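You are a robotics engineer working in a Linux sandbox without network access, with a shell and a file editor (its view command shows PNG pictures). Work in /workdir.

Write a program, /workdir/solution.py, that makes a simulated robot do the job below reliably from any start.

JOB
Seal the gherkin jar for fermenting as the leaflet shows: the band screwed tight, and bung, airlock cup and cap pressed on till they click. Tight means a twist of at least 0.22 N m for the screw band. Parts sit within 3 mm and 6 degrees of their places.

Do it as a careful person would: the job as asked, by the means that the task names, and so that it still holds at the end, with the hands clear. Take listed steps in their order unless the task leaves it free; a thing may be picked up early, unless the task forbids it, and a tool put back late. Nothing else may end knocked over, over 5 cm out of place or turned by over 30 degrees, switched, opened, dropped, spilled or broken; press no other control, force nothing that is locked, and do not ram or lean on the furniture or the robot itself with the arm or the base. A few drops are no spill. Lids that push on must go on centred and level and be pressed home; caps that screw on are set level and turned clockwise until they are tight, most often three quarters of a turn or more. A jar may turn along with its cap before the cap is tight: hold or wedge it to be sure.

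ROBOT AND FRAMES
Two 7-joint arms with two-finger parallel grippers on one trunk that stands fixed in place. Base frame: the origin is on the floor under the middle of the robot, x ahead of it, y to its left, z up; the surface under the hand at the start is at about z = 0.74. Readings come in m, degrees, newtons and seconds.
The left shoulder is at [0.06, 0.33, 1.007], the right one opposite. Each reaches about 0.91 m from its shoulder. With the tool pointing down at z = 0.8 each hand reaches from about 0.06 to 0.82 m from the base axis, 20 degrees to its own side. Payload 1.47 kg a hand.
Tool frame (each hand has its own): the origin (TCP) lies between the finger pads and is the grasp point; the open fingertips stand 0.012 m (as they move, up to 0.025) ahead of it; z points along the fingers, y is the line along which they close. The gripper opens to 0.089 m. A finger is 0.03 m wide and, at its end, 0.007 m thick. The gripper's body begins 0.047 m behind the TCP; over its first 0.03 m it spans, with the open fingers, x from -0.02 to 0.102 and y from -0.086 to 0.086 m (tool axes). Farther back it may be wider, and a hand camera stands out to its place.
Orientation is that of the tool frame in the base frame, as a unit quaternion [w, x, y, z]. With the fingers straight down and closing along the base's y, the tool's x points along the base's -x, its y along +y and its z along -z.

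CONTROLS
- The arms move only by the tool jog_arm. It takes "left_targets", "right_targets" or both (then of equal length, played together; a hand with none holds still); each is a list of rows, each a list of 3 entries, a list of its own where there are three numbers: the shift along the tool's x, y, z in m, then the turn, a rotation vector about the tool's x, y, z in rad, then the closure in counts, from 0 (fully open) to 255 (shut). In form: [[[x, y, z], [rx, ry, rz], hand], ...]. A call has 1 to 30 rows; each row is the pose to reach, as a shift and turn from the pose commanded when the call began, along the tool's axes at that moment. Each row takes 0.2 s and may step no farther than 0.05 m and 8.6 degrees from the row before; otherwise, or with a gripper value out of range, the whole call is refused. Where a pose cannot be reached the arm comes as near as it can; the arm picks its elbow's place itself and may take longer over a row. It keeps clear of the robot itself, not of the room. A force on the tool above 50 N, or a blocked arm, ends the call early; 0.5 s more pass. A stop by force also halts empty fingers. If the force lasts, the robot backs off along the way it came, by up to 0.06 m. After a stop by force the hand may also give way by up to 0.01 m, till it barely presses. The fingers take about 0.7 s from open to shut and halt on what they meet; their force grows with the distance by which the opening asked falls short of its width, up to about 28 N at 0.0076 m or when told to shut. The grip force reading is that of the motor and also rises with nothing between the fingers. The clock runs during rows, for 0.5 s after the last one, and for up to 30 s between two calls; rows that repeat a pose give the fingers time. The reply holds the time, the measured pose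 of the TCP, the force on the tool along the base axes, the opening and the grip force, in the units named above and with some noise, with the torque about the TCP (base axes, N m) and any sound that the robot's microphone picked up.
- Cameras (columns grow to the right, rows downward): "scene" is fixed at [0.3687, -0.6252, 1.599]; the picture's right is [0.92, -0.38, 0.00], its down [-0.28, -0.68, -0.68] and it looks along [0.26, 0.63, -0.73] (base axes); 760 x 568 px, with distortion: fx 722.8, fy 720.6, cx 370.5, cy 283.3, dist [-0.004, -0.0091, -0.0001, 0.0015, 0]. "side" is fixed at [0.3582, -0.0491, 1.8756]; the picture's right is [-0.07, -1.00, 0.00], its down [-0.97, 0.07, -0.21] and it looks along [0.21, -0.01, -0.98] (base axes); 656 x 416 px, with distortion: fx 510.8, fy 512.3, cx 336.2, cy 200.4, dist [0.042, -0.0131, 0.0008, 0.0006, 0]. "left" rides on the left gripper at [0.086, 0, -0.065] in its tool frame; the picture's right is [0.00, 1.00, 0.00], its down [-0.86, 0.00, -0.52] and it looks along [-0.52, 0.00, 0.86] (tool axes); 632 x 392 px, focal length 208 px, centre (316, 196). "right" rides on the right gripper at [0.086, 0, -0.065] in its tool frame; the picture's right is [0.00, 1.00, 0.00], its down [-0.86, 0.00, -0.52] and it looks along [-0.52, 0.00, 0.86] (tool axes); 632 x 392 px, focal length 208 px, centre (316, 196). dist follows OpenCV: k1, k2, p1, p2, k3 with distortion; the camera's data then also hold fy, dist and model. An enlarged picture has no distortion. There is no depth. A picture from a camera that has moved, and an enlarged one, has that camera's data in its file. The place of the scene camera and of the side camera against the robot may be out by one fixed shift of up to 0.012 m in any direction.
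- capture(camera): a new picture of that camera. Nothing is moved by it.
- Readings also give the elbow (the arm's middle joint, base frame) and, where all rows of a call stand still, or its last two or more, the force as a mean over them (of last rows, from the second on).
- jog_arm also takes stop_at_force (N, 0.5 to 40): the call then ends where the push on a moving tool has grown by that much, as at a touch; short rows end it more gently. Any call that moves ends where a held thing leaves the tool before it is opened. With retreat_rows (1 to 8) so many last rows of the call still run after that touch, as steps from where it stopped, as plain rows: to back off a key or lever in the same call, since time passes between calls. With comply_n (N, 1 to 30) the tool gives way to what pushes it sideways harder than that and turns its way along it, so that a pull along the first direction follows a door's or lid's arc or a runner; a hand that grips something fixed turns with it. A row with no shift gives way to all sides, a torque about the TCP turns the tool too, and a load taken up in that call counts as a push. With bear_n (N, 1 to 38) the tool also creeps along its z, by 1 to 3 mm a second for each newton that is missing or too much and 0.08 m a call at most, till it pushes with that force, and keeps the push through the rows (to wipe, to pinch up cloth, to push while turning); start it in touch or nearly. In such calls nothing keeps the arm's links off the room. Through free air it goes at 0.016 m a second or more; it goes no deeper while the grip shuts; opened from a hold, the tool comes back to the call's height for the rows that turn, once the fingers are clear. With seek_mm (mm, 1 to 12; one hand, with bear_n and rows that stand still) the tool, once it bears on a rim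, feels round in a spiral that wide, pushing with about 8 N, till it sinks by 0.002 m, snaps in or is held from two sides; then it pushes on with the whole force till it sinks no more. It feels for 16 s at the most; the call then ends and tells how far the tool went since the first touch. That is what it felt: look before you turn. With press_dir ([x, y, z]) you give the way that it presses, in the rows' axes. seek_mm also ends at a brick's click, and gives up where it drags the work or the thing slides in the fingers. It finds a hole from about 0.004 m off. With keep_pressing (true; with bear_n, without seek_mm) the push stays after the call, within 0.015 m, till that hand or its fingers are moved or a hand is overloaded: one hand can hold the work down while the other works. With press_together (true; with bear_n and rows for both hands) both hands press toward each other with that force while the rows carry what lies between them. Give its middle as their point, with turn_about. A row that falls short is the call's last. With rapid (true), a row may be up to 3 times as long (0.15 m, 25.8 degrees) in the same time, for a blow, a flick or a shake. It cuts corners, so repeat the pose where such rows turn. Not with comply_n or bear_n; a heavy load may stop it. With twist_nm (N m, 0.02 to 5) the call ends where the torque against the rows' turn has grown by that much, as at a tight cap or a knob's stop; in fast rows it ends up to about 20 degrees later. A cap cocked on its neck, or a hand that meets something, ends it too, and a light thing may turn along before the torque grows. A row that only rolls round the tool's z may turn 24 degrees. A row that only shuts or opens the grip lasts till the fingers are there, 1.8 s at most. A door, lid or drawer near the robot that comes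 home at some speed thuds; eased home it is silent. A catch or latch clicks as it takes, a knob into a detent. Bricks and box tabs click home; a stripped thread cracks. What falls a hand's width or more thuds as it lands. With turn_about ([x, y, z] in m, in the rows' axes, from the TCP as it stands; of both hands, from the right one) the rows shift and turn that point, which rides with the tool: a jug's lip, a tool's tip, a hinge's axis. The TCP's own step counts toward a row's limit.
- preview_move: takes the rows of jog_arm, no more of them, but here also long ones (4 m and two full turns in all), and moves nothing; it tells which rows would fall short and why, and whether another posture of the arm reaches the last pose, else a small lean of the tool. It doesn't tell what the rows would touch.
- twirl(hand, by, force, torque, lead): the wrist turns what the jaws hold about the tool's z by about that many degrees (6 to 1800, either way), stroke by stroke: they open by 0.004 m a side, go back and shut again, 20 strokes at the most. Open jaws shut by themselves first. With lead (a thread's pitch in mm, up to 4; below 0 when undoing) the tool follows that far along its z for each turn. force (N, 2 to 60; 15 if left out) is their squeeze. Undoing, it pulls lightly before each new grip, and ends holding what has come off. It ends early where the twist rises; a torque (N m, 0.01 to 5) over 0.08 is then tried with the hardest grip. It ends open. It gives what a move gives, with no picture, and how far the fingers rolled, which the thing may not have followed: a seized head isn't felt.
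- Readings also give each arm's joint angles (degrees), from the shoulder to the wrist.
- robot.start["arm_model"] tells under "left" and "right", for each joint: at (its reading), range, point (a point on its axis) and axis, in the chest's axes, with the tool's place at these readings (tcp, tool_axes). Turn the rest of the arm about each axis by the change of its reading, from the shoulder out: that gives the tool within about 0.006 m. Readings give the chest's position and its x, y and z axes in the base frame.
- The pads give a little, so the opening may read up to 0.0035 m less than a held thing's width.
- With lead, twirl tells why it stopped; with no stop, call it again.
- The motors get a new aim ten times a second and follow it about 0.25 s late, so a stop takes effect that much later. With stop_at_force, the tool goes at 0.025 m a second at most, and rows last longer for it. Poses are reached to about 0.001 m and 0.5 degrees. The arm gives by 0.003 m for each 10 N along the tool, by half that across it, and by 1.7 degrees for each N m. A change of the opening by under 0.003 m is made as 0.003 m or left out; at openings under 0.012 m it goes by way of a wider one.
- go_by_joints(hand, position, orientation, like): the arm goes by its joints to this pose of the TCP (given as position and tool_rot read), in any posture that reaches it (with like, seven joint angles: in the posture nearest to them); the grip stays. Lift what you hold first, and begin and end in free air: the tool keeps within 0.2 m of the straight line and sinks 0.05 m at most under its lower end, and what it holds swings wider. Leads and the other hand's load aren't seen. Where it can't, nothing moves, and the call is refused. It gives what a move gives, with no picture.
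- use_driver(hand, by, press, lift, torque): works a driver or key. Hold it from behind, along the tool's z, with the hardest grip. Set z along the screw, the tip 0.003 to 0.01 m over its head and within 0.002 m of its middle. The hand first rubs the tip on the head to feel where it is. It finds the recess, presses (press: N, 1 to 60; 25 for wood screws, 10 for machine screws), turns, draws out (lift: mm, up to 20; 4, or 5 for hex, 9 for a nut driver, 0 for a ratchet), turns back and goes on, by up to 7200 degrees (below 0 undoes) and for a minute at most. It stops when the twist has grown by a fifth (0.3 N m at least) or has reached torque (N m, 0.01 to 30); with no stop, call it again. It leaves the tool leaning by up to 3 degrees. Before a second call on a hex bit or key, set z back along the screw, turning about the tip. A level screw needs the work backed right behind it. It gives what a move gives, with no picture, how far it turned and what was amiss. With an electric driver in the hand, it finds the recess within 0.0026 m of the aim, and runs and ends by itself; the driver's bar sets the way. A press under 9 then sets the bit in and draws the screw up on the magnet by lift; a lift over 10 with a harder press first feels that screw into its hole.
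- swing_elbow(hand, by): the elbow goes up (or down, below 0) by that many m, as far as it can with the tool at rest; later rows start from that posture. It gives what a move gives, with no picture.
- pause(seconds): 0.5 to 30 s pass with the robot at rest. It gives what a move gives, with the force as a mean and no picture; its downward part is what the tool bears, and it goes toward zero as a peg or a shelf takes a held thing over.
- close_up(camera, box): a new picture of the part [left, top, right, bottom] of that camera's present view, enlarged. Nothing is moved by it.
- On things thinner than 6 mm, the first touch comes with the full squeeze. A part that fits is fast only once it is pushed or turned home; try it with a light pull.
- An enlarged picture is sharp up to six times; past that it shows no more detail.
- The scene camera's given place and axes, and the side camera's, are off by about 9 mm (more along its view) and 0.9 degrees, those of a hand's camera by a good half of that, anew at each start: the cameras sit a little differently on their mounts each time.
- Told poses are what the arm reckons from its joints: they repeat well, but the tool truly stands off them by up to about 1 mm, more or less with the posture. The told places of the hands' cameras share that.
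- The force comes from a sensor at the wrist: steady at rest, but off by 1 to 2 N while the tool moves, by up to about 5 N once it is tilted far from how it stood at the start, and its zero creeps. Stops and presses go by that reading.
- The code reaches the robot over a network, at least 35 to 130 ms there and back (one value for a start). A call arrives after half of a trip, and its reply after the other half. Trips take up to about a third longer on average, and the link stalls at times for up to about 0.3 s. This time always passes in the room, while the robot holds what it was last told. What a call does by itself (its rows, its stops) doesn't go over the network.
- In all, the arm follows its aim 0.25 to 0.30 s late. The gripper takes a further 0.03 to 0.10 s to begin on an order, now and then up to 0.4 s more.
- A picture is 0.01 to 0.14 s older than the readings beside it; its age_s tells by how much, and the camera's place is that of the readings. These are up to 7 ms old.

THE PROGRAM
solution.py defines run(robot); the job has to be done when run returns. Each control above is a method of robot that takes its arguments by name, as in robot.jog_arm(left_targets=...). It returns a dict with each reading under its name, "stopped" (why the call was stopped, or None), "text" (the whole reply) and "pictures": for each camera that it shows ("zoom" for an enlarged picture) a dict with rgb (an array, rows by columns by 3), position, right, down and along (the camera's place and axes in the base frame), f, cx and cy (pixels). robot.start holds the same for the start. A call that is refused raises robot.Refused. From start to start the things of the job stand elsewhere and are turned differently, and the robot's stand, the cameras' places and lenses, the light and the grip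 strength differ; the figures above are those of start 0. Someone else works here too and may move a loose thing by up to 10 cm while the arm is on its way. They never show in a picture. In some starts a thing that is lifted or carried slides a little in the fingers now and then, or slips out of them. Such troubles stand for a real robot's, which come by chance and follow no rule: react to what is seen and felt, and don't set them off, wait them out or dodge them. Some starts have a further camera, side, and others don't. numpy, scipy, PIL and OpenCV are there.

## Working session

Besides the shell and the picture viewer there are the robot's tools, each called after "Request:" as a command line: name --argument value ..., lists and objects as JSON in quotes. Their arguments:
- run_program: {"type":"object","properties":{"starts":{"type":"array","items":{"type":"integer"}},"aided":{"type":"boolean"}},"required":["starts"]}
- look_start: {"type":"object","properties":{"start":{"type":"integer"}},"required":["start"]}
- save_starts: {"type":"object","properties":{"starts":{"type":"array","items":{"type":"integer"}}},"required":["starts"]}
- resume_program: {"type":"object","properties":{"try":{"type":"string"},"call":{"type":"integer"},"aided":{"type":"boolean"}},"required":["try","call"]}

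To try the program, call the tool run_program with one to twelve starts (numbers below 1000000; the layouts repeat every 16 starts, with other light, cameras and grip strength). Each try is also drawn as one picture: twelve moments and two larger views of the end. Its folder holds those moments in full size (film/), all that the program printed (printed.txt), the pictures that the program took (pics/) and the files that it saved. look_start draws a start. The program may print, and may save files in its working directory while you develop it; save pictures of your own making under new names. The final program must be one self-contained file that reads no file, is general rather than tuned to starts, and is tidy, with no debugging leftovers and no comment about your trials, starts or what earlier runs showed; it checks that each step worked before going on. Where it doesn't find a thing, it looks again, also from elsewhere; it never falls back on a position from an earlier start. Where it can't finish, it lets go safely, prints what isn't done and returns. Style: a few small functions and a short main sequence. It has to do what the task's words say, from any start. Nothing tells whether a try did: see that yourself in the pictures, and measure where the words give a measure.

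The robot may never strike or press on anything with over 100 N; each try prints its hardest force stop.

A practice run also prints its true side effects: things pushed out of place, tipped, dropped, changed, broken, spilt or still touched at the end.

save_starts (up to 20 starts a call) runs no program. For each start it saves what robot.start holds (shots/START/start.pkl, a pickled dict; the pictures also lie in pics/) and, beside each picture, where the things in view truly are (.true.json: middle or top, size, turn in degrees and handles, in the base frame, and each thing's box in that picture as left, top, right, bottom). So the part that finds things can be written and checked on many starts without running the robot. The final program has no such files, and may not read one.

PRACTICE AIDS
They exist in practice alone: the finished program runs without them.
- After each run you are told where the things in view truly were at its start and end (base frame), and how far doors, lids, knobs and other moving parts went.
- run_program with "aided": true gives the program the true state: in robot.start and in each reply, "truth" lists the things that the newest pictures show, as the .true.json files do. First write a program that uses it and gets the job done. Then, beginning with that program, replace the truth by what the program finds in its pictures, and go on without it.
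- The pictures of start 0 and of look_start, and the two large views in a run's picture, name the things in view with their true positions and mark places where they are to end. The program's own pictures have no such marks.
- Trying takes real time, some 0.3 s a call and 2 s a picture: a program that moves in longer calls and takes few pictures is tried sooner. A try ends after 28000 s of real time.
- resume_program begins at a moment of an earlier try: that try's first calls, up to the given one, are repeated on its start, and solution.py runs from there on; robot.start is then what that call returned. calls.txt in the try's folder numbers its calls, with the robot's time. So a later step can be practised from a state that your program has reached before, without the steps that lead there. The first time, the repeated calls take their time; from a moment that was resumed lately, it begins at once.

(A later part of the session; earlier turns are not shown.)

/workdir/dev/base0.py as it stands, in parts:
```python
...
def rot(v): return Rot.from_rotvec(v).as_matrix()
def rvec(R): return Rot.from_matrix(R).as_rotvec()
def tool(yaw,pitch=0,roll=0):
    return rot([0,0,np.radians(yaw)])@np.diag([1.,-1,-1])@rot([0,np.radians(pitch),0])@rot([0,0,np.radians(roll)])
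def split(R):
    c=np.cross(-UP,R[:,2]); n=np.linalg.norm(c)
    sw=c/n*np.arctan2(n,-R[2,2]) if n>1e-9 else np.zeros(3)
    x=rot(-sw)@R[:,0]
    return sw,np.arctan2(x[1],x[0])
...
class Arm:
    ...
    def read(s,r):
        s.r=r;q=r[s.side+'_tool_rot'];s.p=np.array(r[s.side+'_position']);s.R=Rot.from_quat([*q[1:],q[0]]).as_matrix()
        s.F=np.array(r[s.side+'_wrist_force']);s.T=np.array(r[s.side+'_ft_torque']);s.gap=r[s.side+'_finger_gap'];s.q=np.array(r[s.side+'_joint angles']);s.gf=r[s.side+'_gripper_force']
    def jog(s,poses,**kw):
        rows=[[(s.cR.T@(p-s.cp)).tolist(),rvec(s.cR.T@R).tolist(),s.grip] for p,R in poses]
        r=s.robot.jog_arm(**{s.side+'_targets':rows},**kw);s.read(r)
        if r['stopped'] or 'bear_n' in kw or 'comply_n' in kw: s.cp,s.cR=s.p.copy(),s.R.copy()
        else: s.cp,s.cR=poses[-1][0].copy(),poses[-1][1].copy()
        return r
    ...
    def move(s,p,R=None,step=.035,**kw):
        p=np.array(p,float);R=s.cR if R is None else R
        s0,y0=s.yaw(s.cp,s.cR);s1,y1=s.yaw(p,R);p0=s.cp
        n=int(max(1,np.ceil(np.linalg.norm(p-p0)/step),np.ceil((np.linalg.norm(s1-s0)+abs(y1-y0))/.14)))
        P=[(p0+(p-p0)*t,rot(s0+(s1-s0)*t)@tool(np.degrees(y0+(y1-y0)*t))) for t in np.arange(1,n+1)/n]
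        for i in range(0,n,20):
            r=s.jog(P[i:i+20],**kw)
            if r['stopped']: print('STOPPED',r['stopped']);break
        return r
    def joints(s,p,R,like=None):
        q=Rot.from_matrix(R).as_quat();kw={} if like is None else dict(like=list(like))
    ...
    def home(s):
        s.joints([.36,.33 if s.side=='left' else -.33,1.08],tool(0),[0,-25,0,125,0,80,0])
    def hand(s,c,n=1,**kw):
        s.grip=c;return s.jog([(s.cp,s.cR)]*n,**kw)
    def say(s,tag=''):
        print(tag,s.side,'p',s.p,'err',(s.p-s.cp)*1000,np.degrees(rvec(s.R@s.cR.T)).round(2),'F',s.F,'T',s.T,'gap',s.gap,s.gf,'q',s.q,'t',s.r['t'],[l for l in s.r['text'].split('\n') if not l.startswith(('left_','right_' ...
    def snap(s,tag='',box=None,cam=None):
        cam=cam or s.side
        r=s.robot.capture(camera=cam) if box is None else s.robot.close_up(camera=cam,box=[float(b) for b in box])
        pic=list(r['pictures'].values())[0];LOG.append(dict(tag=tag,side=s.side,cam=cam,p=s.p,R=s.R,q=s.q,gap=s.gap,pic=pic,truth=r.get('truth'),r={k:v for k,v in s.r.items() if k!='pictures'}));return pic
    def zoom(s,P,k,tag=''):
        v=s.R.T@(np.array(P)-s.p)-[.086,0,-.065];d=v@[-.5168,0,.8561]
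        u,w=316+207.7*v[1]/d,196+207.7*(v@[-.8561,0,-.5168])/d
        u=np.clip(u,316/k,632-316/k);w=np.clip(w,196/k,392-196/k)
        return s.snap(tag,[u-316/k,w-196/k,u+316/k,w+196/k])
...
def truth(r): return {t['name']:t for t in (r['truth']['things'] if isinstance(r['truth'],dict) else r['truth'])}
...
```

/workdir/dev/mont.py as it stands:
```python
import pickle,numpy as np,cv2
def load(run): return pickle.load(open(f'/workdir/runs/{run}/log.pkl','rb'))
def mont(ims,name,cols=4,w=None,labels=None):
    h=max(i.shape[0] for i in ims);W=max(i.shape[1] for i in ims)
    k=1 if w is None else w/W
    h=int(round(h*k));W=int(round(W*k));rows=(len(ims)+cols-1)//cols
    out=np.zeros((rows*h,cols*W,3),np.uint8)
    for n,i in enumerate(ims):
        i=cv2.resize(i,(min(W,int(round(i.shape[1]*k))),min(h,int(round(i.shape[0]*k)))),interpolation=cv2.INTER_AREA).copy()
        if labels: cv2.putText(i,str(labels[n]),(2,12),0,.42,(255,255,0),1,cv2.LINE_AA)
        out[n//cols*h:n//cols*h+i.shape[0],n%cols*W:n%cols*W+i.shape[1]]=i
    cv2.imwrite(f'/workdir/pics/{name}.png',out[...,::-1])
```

View /workdir/pics/hand.png

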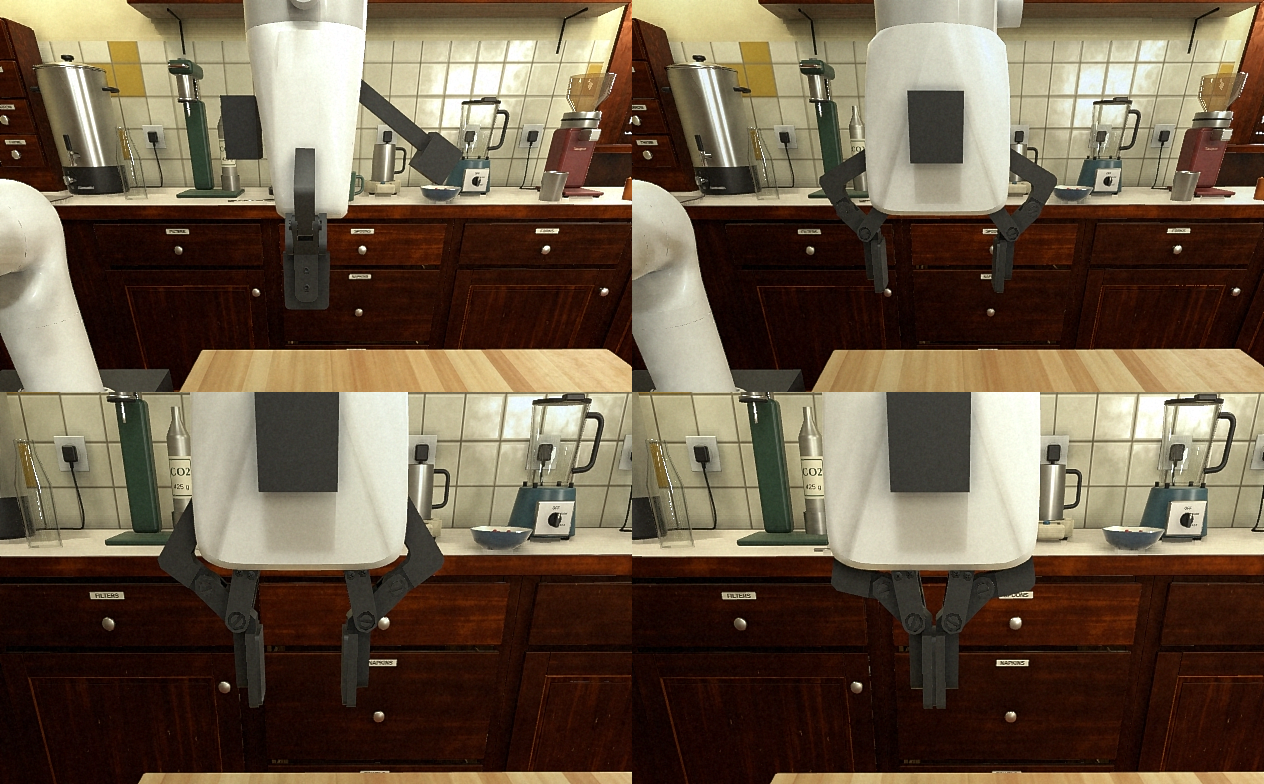

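View /workdir/pics/parts.png

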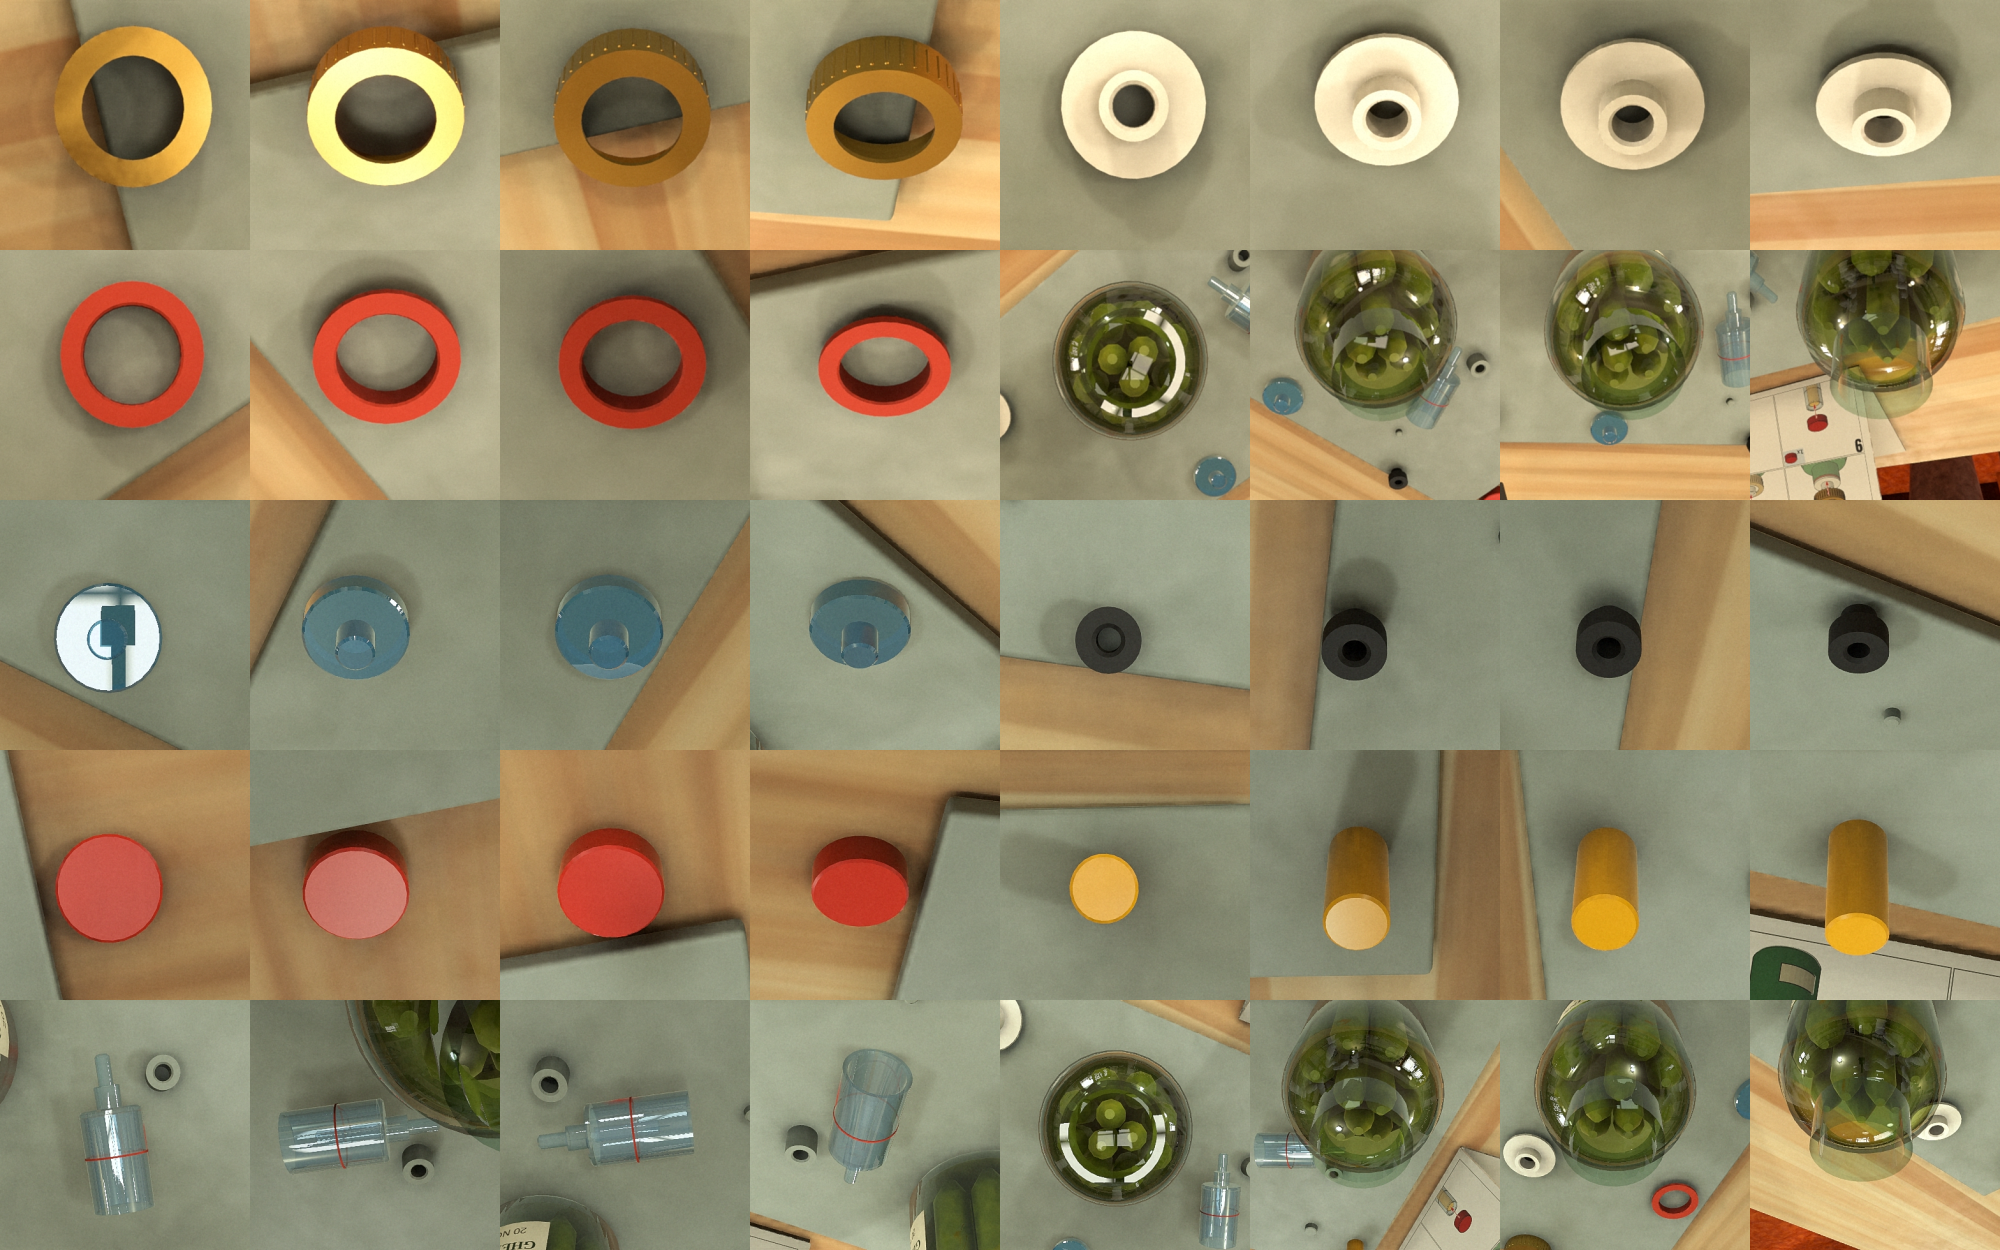

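```bash
cd /workdir; cat >> dev/base0.py <<'E'
def tip(gap): return np.interp(gap,[0,.008,.019,.0367,.054,.072,.0888],[.0247,.0251,.0253,.0244,.0224,.0184,.0124])
def cnt(gap): return int(np.clip(round((.0898-gap)/.000355),0,255))
def where(robot,n):
    for c in ('side','scene','left','right'):
        T=truth(robot.capture(camera=c))
        if n in T: return T[n]
def pick(A,xy,ztip,w,yaw,squeeze=.009):
    A.grip=cnt(w+.02);A.move([*xy,1.05],tool(yaw));A.move([*xy,.83]);A.move([*xy,ztip+tip(w)],step=.01);A.hand(cnt(w-squeeze),2);A.say('picked');A.move([*xy,.83],step=.01);A.move([*xy,1.05])
def show(A,B,tag,dz=.022):
    sg=1 if A.side=='left' else -1
    A.move([.42,sg*.06,1.05],tool(0));B.move([.42,-sg*.08,.944],tool(sg*90,90));B.read(B.r)
    B.zoom(A.p-[0,0,dz],3.5,tag+'_side');A.zoom(A.p-[0,0,dz],2,tag+'_own')
    A.move([.42,sg*.04,1.1],tool(0,0)@rot([sg*-.0,0,0]));A.move(A.cp,rot([-sg*.9,0,0])@tool(0));B.move([.42,-sg*.09,1.0]);B.zoom(A.p+A.R[:,2]*dz,3,tag+'_below')
    A.move([.42,sg*.06,1.08],tool(0))
def watch(B,J,z):
    sg=1 if B.side=='left' else -1
    Rr=tool(-sg*65,90);B.move(np.array([*J,z])-Rr[:,2]*.13-[0,0,.07],Rr)
E
cat > dev/e3.py <<'E'
def main(robot,L,R):
    T=truth(robot.start)
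    R.home();L.home()
    for A in (L,R):
        A.move([.40,A.p[1]*.7,.87])
        for c in (0,110,200):
            A.hand(c,2);A.snap('fing',[158,196,474,392])
        A.grip=0;A.move([.36,A.p[1],1.05])
    J=T['gherkin jar']['centre'][:2]
    R.move([*J,1.0],tool(20));R.move([*J,.904],step=.01);R.hand(255,2);R.say('jar')
    R.move([*J,.914],step=.002);R.read(robot.pause(seconds=.5));R.say('lifted')
    J=[.585,-.015];R.move([*J,.914],step=.01);R.move([*J,.904],step=.002);R.say('down');R.hand(0)
    R.move([*J,.904],tool(110));R.hand(255,2);R.say('centre');R.hand(0);R.move([*J,1.05],tool(30))
    print(where(robot,'gherkin jar'))
    for n,zt,w,sq in (('pickle weight',.769,.014,.009),('rubber jar seal',.760,.052,.002),('holed jar lid',.766,.024,.009)):
        pick(R,T[n]['centre'][:2],zt,w,30,sq) if n!='holed jar lid' else None
        A,B=R,L
        if n=='holed jar lid':
            R.move([.4,-.25,1.08],tool(0));R.home();L.move([.4,.25,1.05]);L.home();A,B=L,R;pick(L,T[n]['centre'][:2],zt,w,-30,sq)
        show(A,B,n);B.move([.42,.2*(1 if B is L else -1),1.0]);watch(B,J,.915)
        A.move([*J,.97],tool(-60 if A is R else 60));A.move([*J,.945],step=.01);A.say('hover');B.zoom([*J,.905],3,n+'_hover')
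        A.move([*J,.895],step=.0015,stop_at_force=3);A.say('touch');B.zoom([*J,.905],3,n+'_touch')
        A.hand(cnt(w+.004),2);A.say('open');A.move([*J,.97],step=.01);B.zoom([*J,.905],3,n+'_left');print(where(robot,n))
        A.move([*J,1.05]);B.move([.42,.2*(1 if B is L else -1),1.0])
    n='screw band';pick(L,T[n]['centre'][:2],.759,.06,-30);show(L,R,n);R.move([.42,-.2,1.0]);watch(R,J,.915)
    L.move([*J,.97],tool(60));L.move([*J,.945],step=.01);R.zoom([*J,.905],3,n+'_hover')
    L.move([*J,.905],step=.0015,stop_at_force=4);L.say('touch');R.zoom([*J,.905],3,n+'_touch');print(where(robot,n))
E
cat dev/base0.py dev/e3.py > solution.py
```

```text
(no output)
```

Request:
run_program --starts '[5]' --aided true

```text
start 5: the program ran to its end; ended at 216 s after 145 calls; force stops 0; side effects: pickle jar is still touched; picture: runs/005_start5/film.png
truly, at the start (base frame, m): gherkin jar middle [0.632, -0.08, 0.829], turned 38.0 degrees; pickle weight middle [0.5, -0.087, 0.765], turned 16.0 degrees; rubber jar seal middle [0.509, 0.051, 0.759], turned 80.0 degrees; holed jar lid middle [0.673, 0.054, 0.764], turned -111.0 degrees; airlock bell middle [0.713, -0.317, 0.777], turned 164.0 degrees; screw band middle [0.641, 0.209, 0.763], turned -113.0 degrees; rubber bung middle [0.492, -0.253, 0.764], turned -12.0 degrees; airlock cup middle [0.611, -0.189, 0.771], turned 21.0 degrees; airlock cap middle [0.534, -0.408, 0.747], turned -18.0 degrees; pickling board middle [0.604, -0.078, 0.755], turned -88.0 degrees
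truly, at the end (base frame, m): gherkin jar middle [0.594, -0.031, 0.829], turned 41.0 degrees; pickle weight middle [0.5, -0.087, 0.765], turned 16.0 degrees; rubber jar seal middle [0.51, 0.051, 0.759], turned 81.0 degrees; holed jar lid middle [0.621, 0.137, 0.764], turned -140.0 degrees; airlock bell middle [0.713, -0.317, 0.777], turned 164.0 degrees; screw band middle [0.628, 0.191, 0.763], turned -106.0 degrees; rubber bung middle [0.492, -0.253, 0.764], turned -12.0 degrees; airlock cup middle [0.613, -0.192, 0.771], turned -67.0 degrees; airlock cap middle [0.534, -0.408, 0.747], turned -18.0 degrees; pickling board middle [0.604, -0.078, 0.755], turned -88.0 degrees; fermenting jar leaflet middle [0.873, -0.343, 0.873], turned -86.0 degrees
 as the tool got"]
open right p [ 0.5854 -0.0144  0.9263] err [ 0.   0.  -0.1] [-0.1   0.06  0.  ] F [0.3 0.  0.2] T [ 0.    0.04 -0.01] gap 0.0551 0.0 q [ 13.4  32.   23.6  82.4 -13.1  68.5  98.6] t 124.6 []
{'name': 'rubber jar seal', 'centre': [0.51, 0.051, 0.759], 'size': [0.052, 0.052, 0.01], 'yaw': 81.0, 'tilt': 0, 'foot_top_z': [0.754, 0.764]}
picked left p [0.6597 0.0659 0.7924] err [-13.3     11.9      1.3542] [-0.2 -0.3  1.4] F [ 0.2 -0.1 -0.2] T [0.02 0.03 0.  ] gap 0.0219 19.5 q [ 15.8  48.   11.4  76.6 -10.2  56.1   0.6] t 146.2 []
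hover left p [ 0.5733 -0.0055  0.9463] err [-11.7   9.5   1.3] [-0.26 -0.02  1.08] F [ 0.1 -0.1 -0.1] T [0.01 0.02 0.  ] gap 0.0219 17.0 q [22.6 29.7 14.1 80.9 -7.2 70.1 98.5] t 172.4 []
STOPPED stopped in row 10 (left hand): the force on the tool changed by as much as was asked; the commanded pose now lies on the row's line, as far along as the tool got
touch left p [ 0.5735 -0.0054  0.9355] err [0. 0. 0.] [0. 0. 0.] F [ 0.4 -0.1  0.3] T [0.03 0.05 0.01] gap 0.0219 16.8 q [22.6 30.1 13.9 82.1 -7.3 68.6 98.5] t 175.0 ["stopped in row 10 (left hand): the force on the tool changed by as much as was asked; the commanded pose now lies on the row's line, as far along as the tool got"]
open left p [ 0.5735 -0.0055  0.9355] err [ 0.  -0.1  0. ] [0. 0. 0.] F [ 0.5 -0.4 -0.2] T [0.06 0.07 0.01] gap 0.0281 0.1 q [22.6 30.1 13.9 82.1 -7.3 68.6 98.6] t 176.3 ['heard: thud']
{'name': 'holed jar lid', 'centre': [0.621, 0.158, 0.764], 'size': [0.052, 0.052, 0.02], 'yaw': -147.0, 'tilt': 0, 'foot_top_z': [0.754, 0.774]}
picked left p [0.6401 0.2096 0.7812] err [0. 0. 0.] [0. 0. 0.] F [ 0.3 -0.1 -0.2] T [0.02 0.05 0.01] gap 0.0505 0.0 q [ -3.9  38.3  18.5  96.9 -15.7  47.5  -8.4] t 188.6 ['stopped in row 1 (left hand): the held thing left the tool; the commanded pose is now the measured one']
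STOPPED stopped in row 16 (left hand): the force on the tool changed by as much as was asked; the commanded pose now lies on the row's line, as far along as the tool got
touch left p [ 0.5856 -0.0151  0.9273] err [0. 0. 0.] [0. 0. 0.] F [ 0.2 -0.1  0.5] T [-0.01  0.    0.  ] gap 0.0505 0.4 q [ 17.1  34.8  22.8  77.9 -13.7  69.4 100.9] t 216.3 ["stopped in row 16 (left hand): the force on the tool changed by as much as was asked; the commanded pose now lies on the row's line, as far along as the tool got"]
{'name': 'screw band', 'centre': [0.628, 0.191, 0.763], 'size': [0.06, 0.06, 0.018], 'yaw': -106.0, 'tilt': 0, 'foot_top_z': [0.754, 0.772]}
```

```bash
cd /workdir; sed -E 's/q \[[^]]*\]//; s/; the commanded pose.*//' runs/005_start5/printed.txt | cut -c1-260 | head -22; cat runs/005_start5/calls.txt | sed -n 16,40p | tr '\n' ';'; python - <<'E'
import sys;sys.path.insert(0,'dev')
from mont import *
L=load('005_start5')
mont([l['pic']['rgb'] for l in L[:18]],'m',6,330,[l['tag'] for l in L])
E
```

```text
jar right p [ 0.6324 -0.0799  0.9039] err [ 0.4  0.1 -0.1] [ 0.09  0.13 -0.19] F [0.9 1.7 0.1] T [-0.03  0.    0.  ] gap 0.0524 27.8  t 29.0 []
lifted right p [ 0.6322 -0.0799  0.9132] err [ 0.2  0.1 -0.8] [ 0.07  0.25 -0.19] F [  0.3  -0.1 -11.4] T [0.01 0.05 0.  ] gap 0.0524 27.4  t 31.8 []
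down right p [ 0.5854 -0.0147  0.9041] err [0.4 0.3 0.1] [-0.04  0.23 -0.19] F [  0.2  -0.4 -10.3] T [0.02 0.02 0.  ] gap 0.0524 27.6  t 36.0 []
centre right p [ 0.5849 -0.015   0.9043] err [-0.1  0.   0.3] [-0.07 -0.09  0.11] F [-0.4 -0.1  0.1] T [ 0.09 -0.37  0.  ] gap 0.0521 28.3  t 42.0 []
{'name': 'gherkin jar', 'centre': [0.585, -0.015, 0.829], 'size': [0.098, 0.098, 0.15], 'yaw': 38.0, 'tilt': 0, 'foot_top_z': [0.754, 0.904]}
picked right p [ 0.5122 -0.0803  0.8232] err [12.2     6.7    28.9909] [ 4.53 -8.05 -0.23] F [-6.7 -3.7 38.6] T [ 1.98 -3.29 -0.05] gap 0.0057 0.1  t 52.1 []
hover right p [ 0.5846 -0.015   0.9448] err [-0.4  0.  -0.2] [ 0.04 -0.16 -0.  ] F [ 0.1 -0.2  0.5] T [0.02 0.02 0.  ] gap 0.0057 0.0  t 77.2 []
STOPPED stopped in row 12 (right hand): the force on the tool changed by as much as was asked
touch right p [ 0.585  -0.0148  0.9024] err [0. 0. 0.] [0. 0. 0.] F [ 0.  -0.1  0.9] T [-0.01  0.04  0.  ] gap 0.0057 0.6  t 84.8 ["stopped in row 12 (right hand): the force on the tool changed by as much as was asked
open right p [ 0.5853 -0.0148  0.9029] err [0.3 0.  0.5] [0. 0. 0.] F [1.4 0.4 1.6] T [ 0.02  0.05 -0.01] gap 0.0159 0.1  t 86.0 []
{'name': 'pickle weight', 'centre': [0.5, -0.087, 0.765], 'size': [0.039, 0.039, 0.023], 'yaw': 16.0, 'tilt': 0, 'foot_top_z': [0.754, 0.777]}
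picked right p [0.5087 0.0511 0.7824] err [-0.3     0.1    -0.2312] [ 0.03 -0.11 -0.09] F [0.3 0.  0.2] T [ 0.    0.04 -0.01] gap 0.05 1.1  t 99.1 []
hover right p [ 0.5846 -0.0156  0.9451] err [-0.4 -0.6  0.1] [-0.08  0.31 -0.  ] F [0.1 0.1 0.5] T [-0.02  0.01 -0.01] gap 0.0491 0.1  t 119.6 []
STOPPED stopped in row 16 (right hand): the force on the tool changed by as much as was asked
touch right p [ 0.5854 -0.0144  0.9264] err [0. 0. 0.] [0. 0. 0.] F [-0.3 -0.3  1.2] T [ 0.03 -0.01 -0.01] gap 0.0491 0.1  t 123.4 ["stopped in row 16 (right hand): the force on the tool changed by as much as was asked
open right p [ 0.5854 -0.0144  0.9263] err [ 0.   0.  -0.1] [-0.1   0.06  0.  ] F [0.3 0.  0.2] T [ 0.    0.04 -0.01] gap 0.0551 0.0  t 124.6 []
{'name': 'rubber jar seal', 'centre': [0.51, 0.051, 0.759], 'size': [0.052, 0.052, 0.01], 'yaw': 81.0, 'tilt': 0, 'foot_top_z': [0.754, 0.764]}
picked left p [0.6597 0.0659 0.7924] err [-13.3     11.9      1.3542] [-0.2 -0.3  1.4] F [ 0.2 -0.1 -0.2] T [0.02 0.03 0.  ] gap 0.0219 19.5  t 146.2 []
hover left p [ 0.5733 -0.0055  0.9463] err [-11.7   9.5   1.3] [-0.26 -0.02  1.08] F [ 0.1 -0.1 -0.1] T [0.01 0.02 0.  ] gap 0.0219 17.0  t 172.4 []
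STOPPED stopped in row 10 (left hand): the force on the tool changed by as much as was asked
touch left p [ 0.5735 -0.0054  0.9355] err [0. 0. 0.] [0. 0. 0.] F [ 0.4 -0.1  0.3] T [0.03 0.05 0.01] gap 0.0219 16.8  t 175.0 ["stopped in row 10 (left hand): the force on the tool changed by as much as was asked
open left p [ 0.5735 -0.0055  0.9355] err [ 0.  -0.1  0. ] [0. 0. 0.] F [ 0.5 -0.4 -0.2] T [0.06 0.07 0.01] gap 0.0281 0.1  t 176.3 ['heard: thud']
16 20.7 s jog_arm;17 20.7 s close_up;18 22.5 s jog_arm;19 25.1 s jog_arm;20 27.6 s jog_arm;21 29.0 s jog_arm;22 30.8 s jog_arm;23 31.8 s pause;24 34.2 s jog_arm;25 36.0 s jog_arm;26 37.1 s jog_arm;27 40.1 s jog_arm;28 42.0 s jog_arm;29 43.2 s jog_arm;30 45.8 s jog_arm;31 45.8 s capture;32 47.3 s jog_arm;33 49.3 s jog_arm;34 50.7 s jog_arm;35 52.1 s jog_arm;36 53.4 s jog_arm;37 55.4 s jog_arm;38 56.8 s jog_arm;39 61.4 s jog_arm;40 62.6 s jog_arm;
```

View /workdir/pics/m.png

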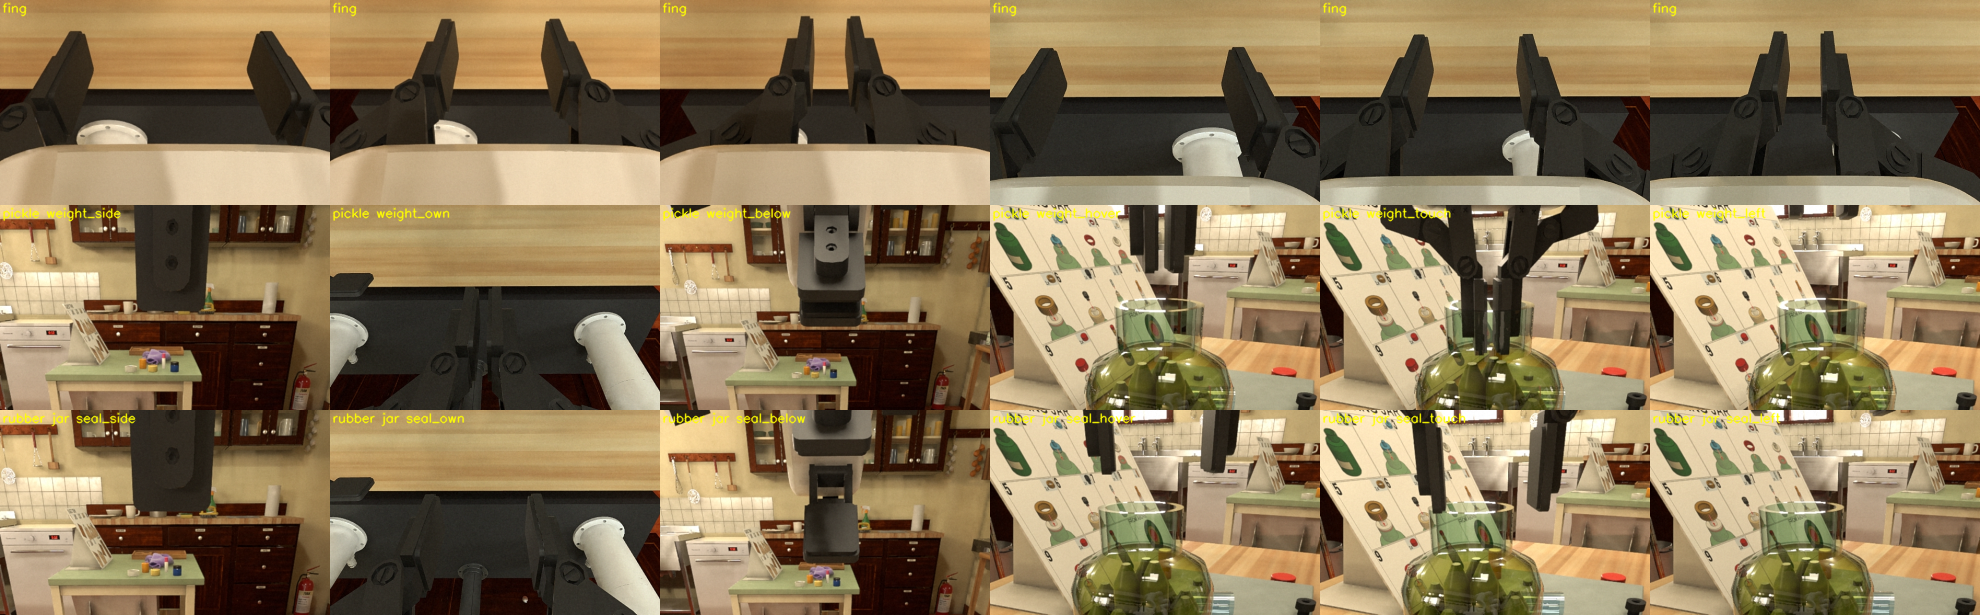

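```bash
cd /workdir; python - <<'E'
s=open('dev/base0.py').read()
s=s.replace("if r['stopped'] or 'bear_n'","if 'out of reach' in r['text']: print('SHORT',s.side,poses[-1][0],r['text'].split('\\n')[-1][-90:])\n        if r['stopped'] or 'out of reach' in r['text'] or 'bear_n'")
s=s.replace("if r['stopped']: print('STOPPED',r['stopped']);break","if r['stopped']:\n                if 'as was asked' not in r['stopped']: print('STOPPED',r['stopped'])\n                break")
s=s.replace("'err',(s.p-s.cp)*1000,np.degrees(rvec(s.R@s.cR.T)).round(2),","").replace("'q',s.q,","").replace("[l for l in","[l.split('; the commanded')[0].replace('the force on the tool changed by as much as was asked','touch') for l in")
s=s.replace("if n in T: return T[n]","if n in T: return {k:T[n][k] for k in ('name','centre','yaw','tilt','foot_top_z')}")
s=s.replace("[.42,sg*.04,1.1]","[.42,sg*.06,1.1]")
open('dev/base0.py','w').write(s)
E
cat > dev/e4.py <<'E'
def main(robot,L,R):
    J=[.585,-.015]
    for n,zt,w,sq,yaw in (('pickle weight',.769,.014,.009,-50),('rubber jar seal',.760,.052,.006,90),('holed jar lid',.766,.024,.009,-30)):
        A,B=R,L
        if n=='holed jar lid':
            R.move([.4,-.25,1.08],tool(0));R.home();L.move([.4,.25,1.05]);L.home();A,B=L,R
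        pick(A,{'p':[.5,-.087],'r':[.509,.051],'h':[.673,.054]}[n[0]],zt,w,yaw,sq)
        show(A,B,n);B.move([.42,.2*(1 if B is L else -1),1.0]);watch(B,J,.915)
        A.move([*J,.97],tool(-60 if A is R else 60));A.move([*J,.945],step=.01);A.say('hover');B.zoom([*J,.905],3,n+'_hover');A.zoom([*J,.91],2,n+'_ownhover')
        A.move([*J,.895],step=.0015,stop_at_force=3);A.say('touch');B.zoom([*J,.905],3,n+'_touch')
        A.hand(cnt(w+.002),2);A.say('open');A.move([*J,.97],step=.01);B.zoom([*J,.905],3,n+'_left');print(where(robot,n))
        A.move([*J,1.05]);B.move([.42,.2*(1 if B is L else -1),1.0])
    n='screw band';pick(L,[.641,.209],.759,.06,-30);show(L,R,n);R.move([.42,-.2,1.0]);watch(R,J,.915)
    L.move([*J,.97],tool(60));L.move([*J,.945],step=.01);R.zoom([*J,.905],3,n+'_hover');L.zoom([*J,.91],2,n+'_ownhover')
    L.move([*J,.905],step=.0015,stop_at_force=4);L.say('touch');R.zoom([*J,.905],3,n+'_touch');print(where(robot,n))
E
cat dev/base0.py dev/e4.py > solution.py
```

```text
(no output)
```

Request:
resume_program --try "runs/005_start5" --call 30 --aided true

```text
start 5: the program ran to its end; ended at 210 s after 117 calls; force stops 0; side effects: pickle lid is still touched; picture: runs/006_start5/film.png
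truly, at the start (base frame, m): gherkin jar middle [0.632, -0.08, 0.829], turned 38.0 degrees; pickle weight middle [0.5, -0.087, 0.765], turned 16.0 degrees; rubber jar seal middle [0.509, 0.051, 0.759], turned 80.0 degrees; holed jar lid middle [0.673, 0.054, 0.764], turned -111.0 degrees; airlock bell middle [0.713, -0.317, 0.777], turned 164.0 degrees; screw band middle [0.641, 0.209, 0.763], turned -113.0 degrees; rubber bung middle [0.492, -0.253, 0.764], turned -12.0 degrees; airlock cup middle [0.611, -0.189, 0.771], turned 21.0 degrees; airlock cap middle [0.534, -0.408, 0.747], turned -18.0 degrees; pickling board middle [0.604, -0.078, 0.755], turned -88.0 degrees
truly, at the end (base frame, m): gherkin jar middle [0.587, -0.013, 0.829], turned 37.0 degrees; pickle weight middle [0.589, -0.014, 0.889], turned -20.0 degrees; rubber jar seal middle [0.509, 0.051, 0.759], turned 80.0 degrees; holed jar lid middle [0.586, -0.013, 0.908], turned -22.0 degrees; airlock bell middle [0.713, -0.317, 0.777], turned 164.0 degrees; screw band middle [0.678, 0.165, 0.763], turned -119.0 degrees; rubber bung middle [0.492, -0.253, 0.764], turned -12.0 degrees; airlock cup middle [0.613, -0.192, 0.771], turned -67.0 degrees; airlock cap middle [0.534, -0.408, 0.747], turned -18.0 degrees; pickling board middle [0.604, -0.078, 0.755], turned -88.0 degrees; fermenting jar leaflet middle [0.873, -0.343, 0.873], turned -86.0 degrees
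picked right p [ 0.5015 -0.0871  0.7957] F [0.6 0.8 2.7] T [ 0.07 -0.04  0.  ] gap 0.014 20.9 t 53.1 []
hover right p [ 0.5855 -0.0152  0.9461] F [ 0.1 -0.1  0.1] T [ 0.01  0.02 -0.01] gap 0.014 21.5 t 77.2 []
touch right p [ 0.5865 -0.0146  0.944 ] F [1.1 0.6 0.5] T [-0.01 -0.01 -0.01] gap 0.014 20.8 t 78.7 ['stopped in row 4 (right hand): touch']
open right p [ 0.5859 -0.0149  0.9445] F [1.6 1.1 1.6] T [ 0.03 -0.04 -0.01] gap 0.0173 1.0 t 79.7 []
{'name': 'pickle weight', 'centre': [0.591, -0.013, 0.889], 'yaw': -19.0, 'tilt': 0, 'foot_top_z': [0.878, 0.901]}
picked right p [0.5079 0.0505 0.7829] F [0.2 0.  0.7] T [ 0.    0.04 -0.01] gap 0.0464 1.9 t 93.5 []
hover right p [ 0.5844 -0.0157  0.9456] F [0.  0.1 0.3] T [-0.02  0.   -0.01] gap 0.0456 0.0 t 115.1 []
touch right p [ 0.5843 -0.0158  0.927 ] F [0.2 0.2 0.7] T [-0.01  0.02  0.  ] gap 0.0456 0.0 t 118.7 ['stopped in row 15 (right hand): touch']
open right p [ 0.5843 -0.0158  0.9269] F [0.  0.1 0.4] T [-0.01  0.   -0.01] gap 0.0537 0.1 t 119.9 []
{'name': 'rubber jar seal', 'centre': [0.509, 0.051, 0.759], 'yaw': 80.0, 'tilt': 0, 'foot_top_z': [0.754, 0.764]}
SHORT left [0.673 0.054 1.05 ] chest axes: [[1.0, 0.0, 0.0], [0.0, 1.0, 0.0], [0.0, 0.0, 1.0]]
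picked left p [0.6734 0.0537 0.7912] F [ 0.2  0.3 -0.2] T [-0.04  0.03  0.  ] gap 0.0235 27.7 t 142.4 []
SHORT left [0.673 0.054 1.05 ] chest axes: [[1.0, 0.0, 0.0], [0.0, 1.0, 0.0], [0.0, 0.0, 1.0]]
hover left p [ 0.5856 -0.0153  0.9447] F [ 0.2 -0.2  0. ] T [0.03 0.02 0.01] gap 0.0235 27.2 t 168.7 []
touch left p [ 0.5853 -0.0155  0.9337] F [0.5 0.  0.2] T [0.   0.07 0.01] gap 0.0235 27.0 t 171.6 ['stopped in row 11 (left hand): touch']
open left p [ 0.5853 -0.0155  0.9336] F [ 0.3 -0.2 -0.2] T [0.02 0.05 0.01] gap 0.0257 0.2 t 172.7 []
{'name': 'holed jar lid', 'centre': [0.586, -0.014, 0.908], 'yaw': -22.0, 'tilt': 0, 'foot_top_z': [0.898, 0.918]}
picked left p [0.6399 0.2093 0.7801] F [ 0.2  0.1 -0.2] T [-0.01  0.03  0.01] gap 0.0508 0.1 t 184.9 []
touch left p [ 0.586  -0.0146  0.9285] F [ 0.1 -0.1  0.1] T [0.05 0.05 0.01] gap 0.0513 1.1 t 209.4 ['stopped in row 14 (left hand): touch']
{'name': 'screw band', 'centre': [0.678, 0.165, 0.763], 'yaw': -119.0, 'tilt': 0, 'foot_top_z': [0.754, 0.772]}
```

```bash
cd /workdir; cat runs/006_start5/calls.txt | sed -n 50,70p | tr '\n' ';'; python - <<'E'
import sys;sys.path.insert(0,'dev')
from mont import *
L=[l for l in load('006_start5') if l['tag'][0] in 'ph' and not l['tag'].endswith('_hover')]
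mont([l['pic']['rgb'][:,100:532] for l in L],'m',4,432,[l['tag'] for l in L])
E
```

```text
50 77.2 s jog_arm;51 77.3 s close_up;52 77.3 s close_up;53 78.7 s jog_arm;54 78.7 s close_up;55 79.7 s jog_arm;56 80.9 s jog_arm;57 80.9 s close_up;58 81.0 s capture;59 82.3 s jog_arm;60 84.4 s jog_arm;61 88.8 s jog_arm;62 90.8 s jog_arm;63 92.3 s jog_arm;64 93.5 s jog_arm;65 95.1 s jog_arm;66 97.1 s jog_arm;67 100.0 s jog_arm;68 102.2 s jog_arm;69 102.2 s close_up;70 102.3 s close_up;
```

View /workdir/pics/m.png

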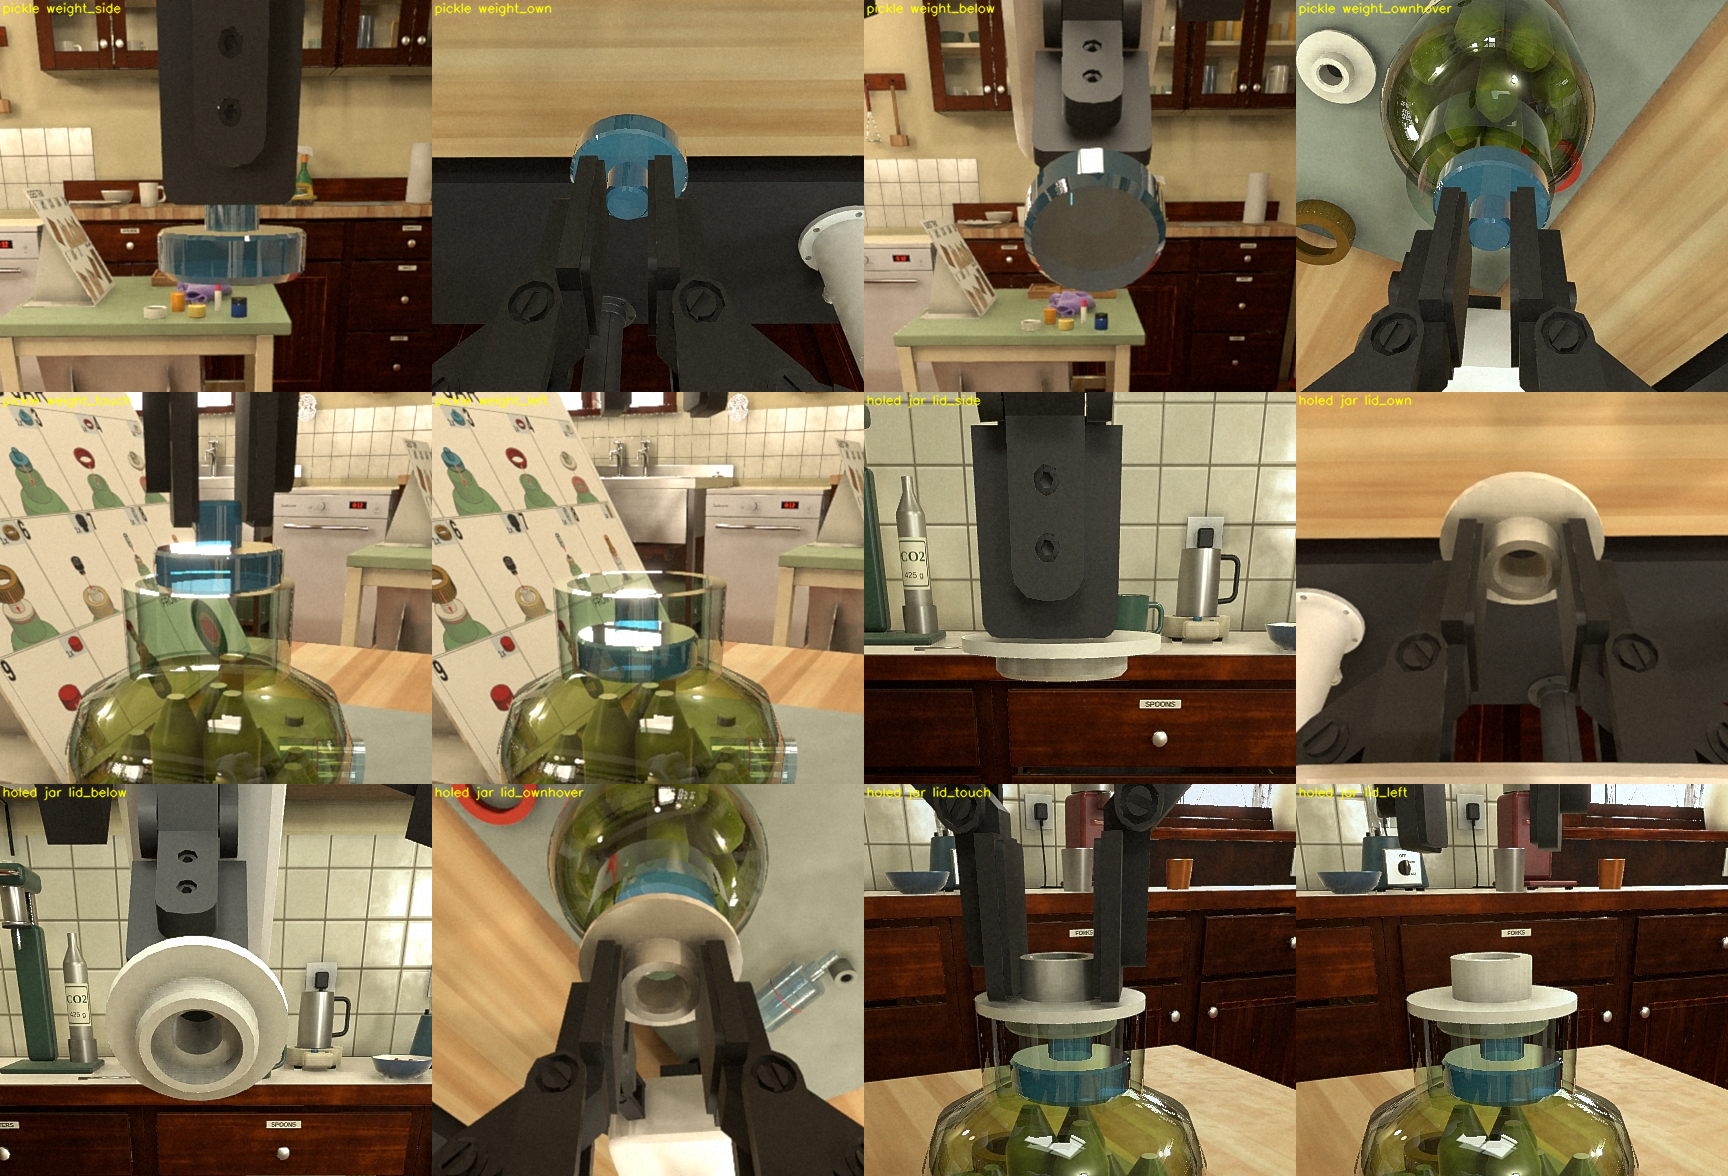

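```bash
cd /workdir; cat > dev/e5.py <<'E'
def main(robot,L,R):
    n='rubber jar seal';P=np.array([.509,.051,.76])
    L.move([.40,.21,1.0],tool(-60,45));L.move([.42,.19,.80])
    for zt,sq in ((.7565,.004),(.7565,.012),(.759,.012)):
        P[:2]=where(robot,n)['centre'][:2]
        R.grip=cnt(.066);R.move([*P[:2],1.0],tool(150));R.move([*P[:2],.82]);R.move([*P[:2],zt+tip(.052)],step=.005);R.say('at')
        R.hand(cnt(.052-sq),2);R.say('sq');L.zoom(P,6,'sq');R.zoom(P,2,'own')
        R.move(R.cp+[0,0,.02],step=.003);R.say('up');L.zoom(P+[0,0,.015],6,'up');print(where(robot,n))
        R.move(R.cp-[0,0,.02],step=.003);R.hand(cnt(.066),2);R.move([*P[:2],.95]);R.move([.4,-.1,.95])
    P[:2]=where(robot,n)['centre'][:2];Q=P+tool(150)[:,1]*.0165
    R.grip=cnt(.026);R.move([*Q[:2],1.0],tool(150));R.move([*Q[:2],.82]);R.move([*Q[:2],.758+tip(.02)],step=.003,stop_at_force=3);R.say('at')
    R.hand(cnt(.008),2);R.say('sq');L.zoom(P,6,'sq');R.zoom(P,2,'own')
    R.move(R.cp+[0,0,.02],step=.003);R.say('up');L.zoom(P+[0,0,.015],6,'up');print(where(robot,n))
    R.move(R.cp+[0,0,.2]);L.move([.40,.21,1.0]);show(R,L,n)
E
cat dev/base0.py dev/e5.py > solution.py
```

```text
(no output)
```

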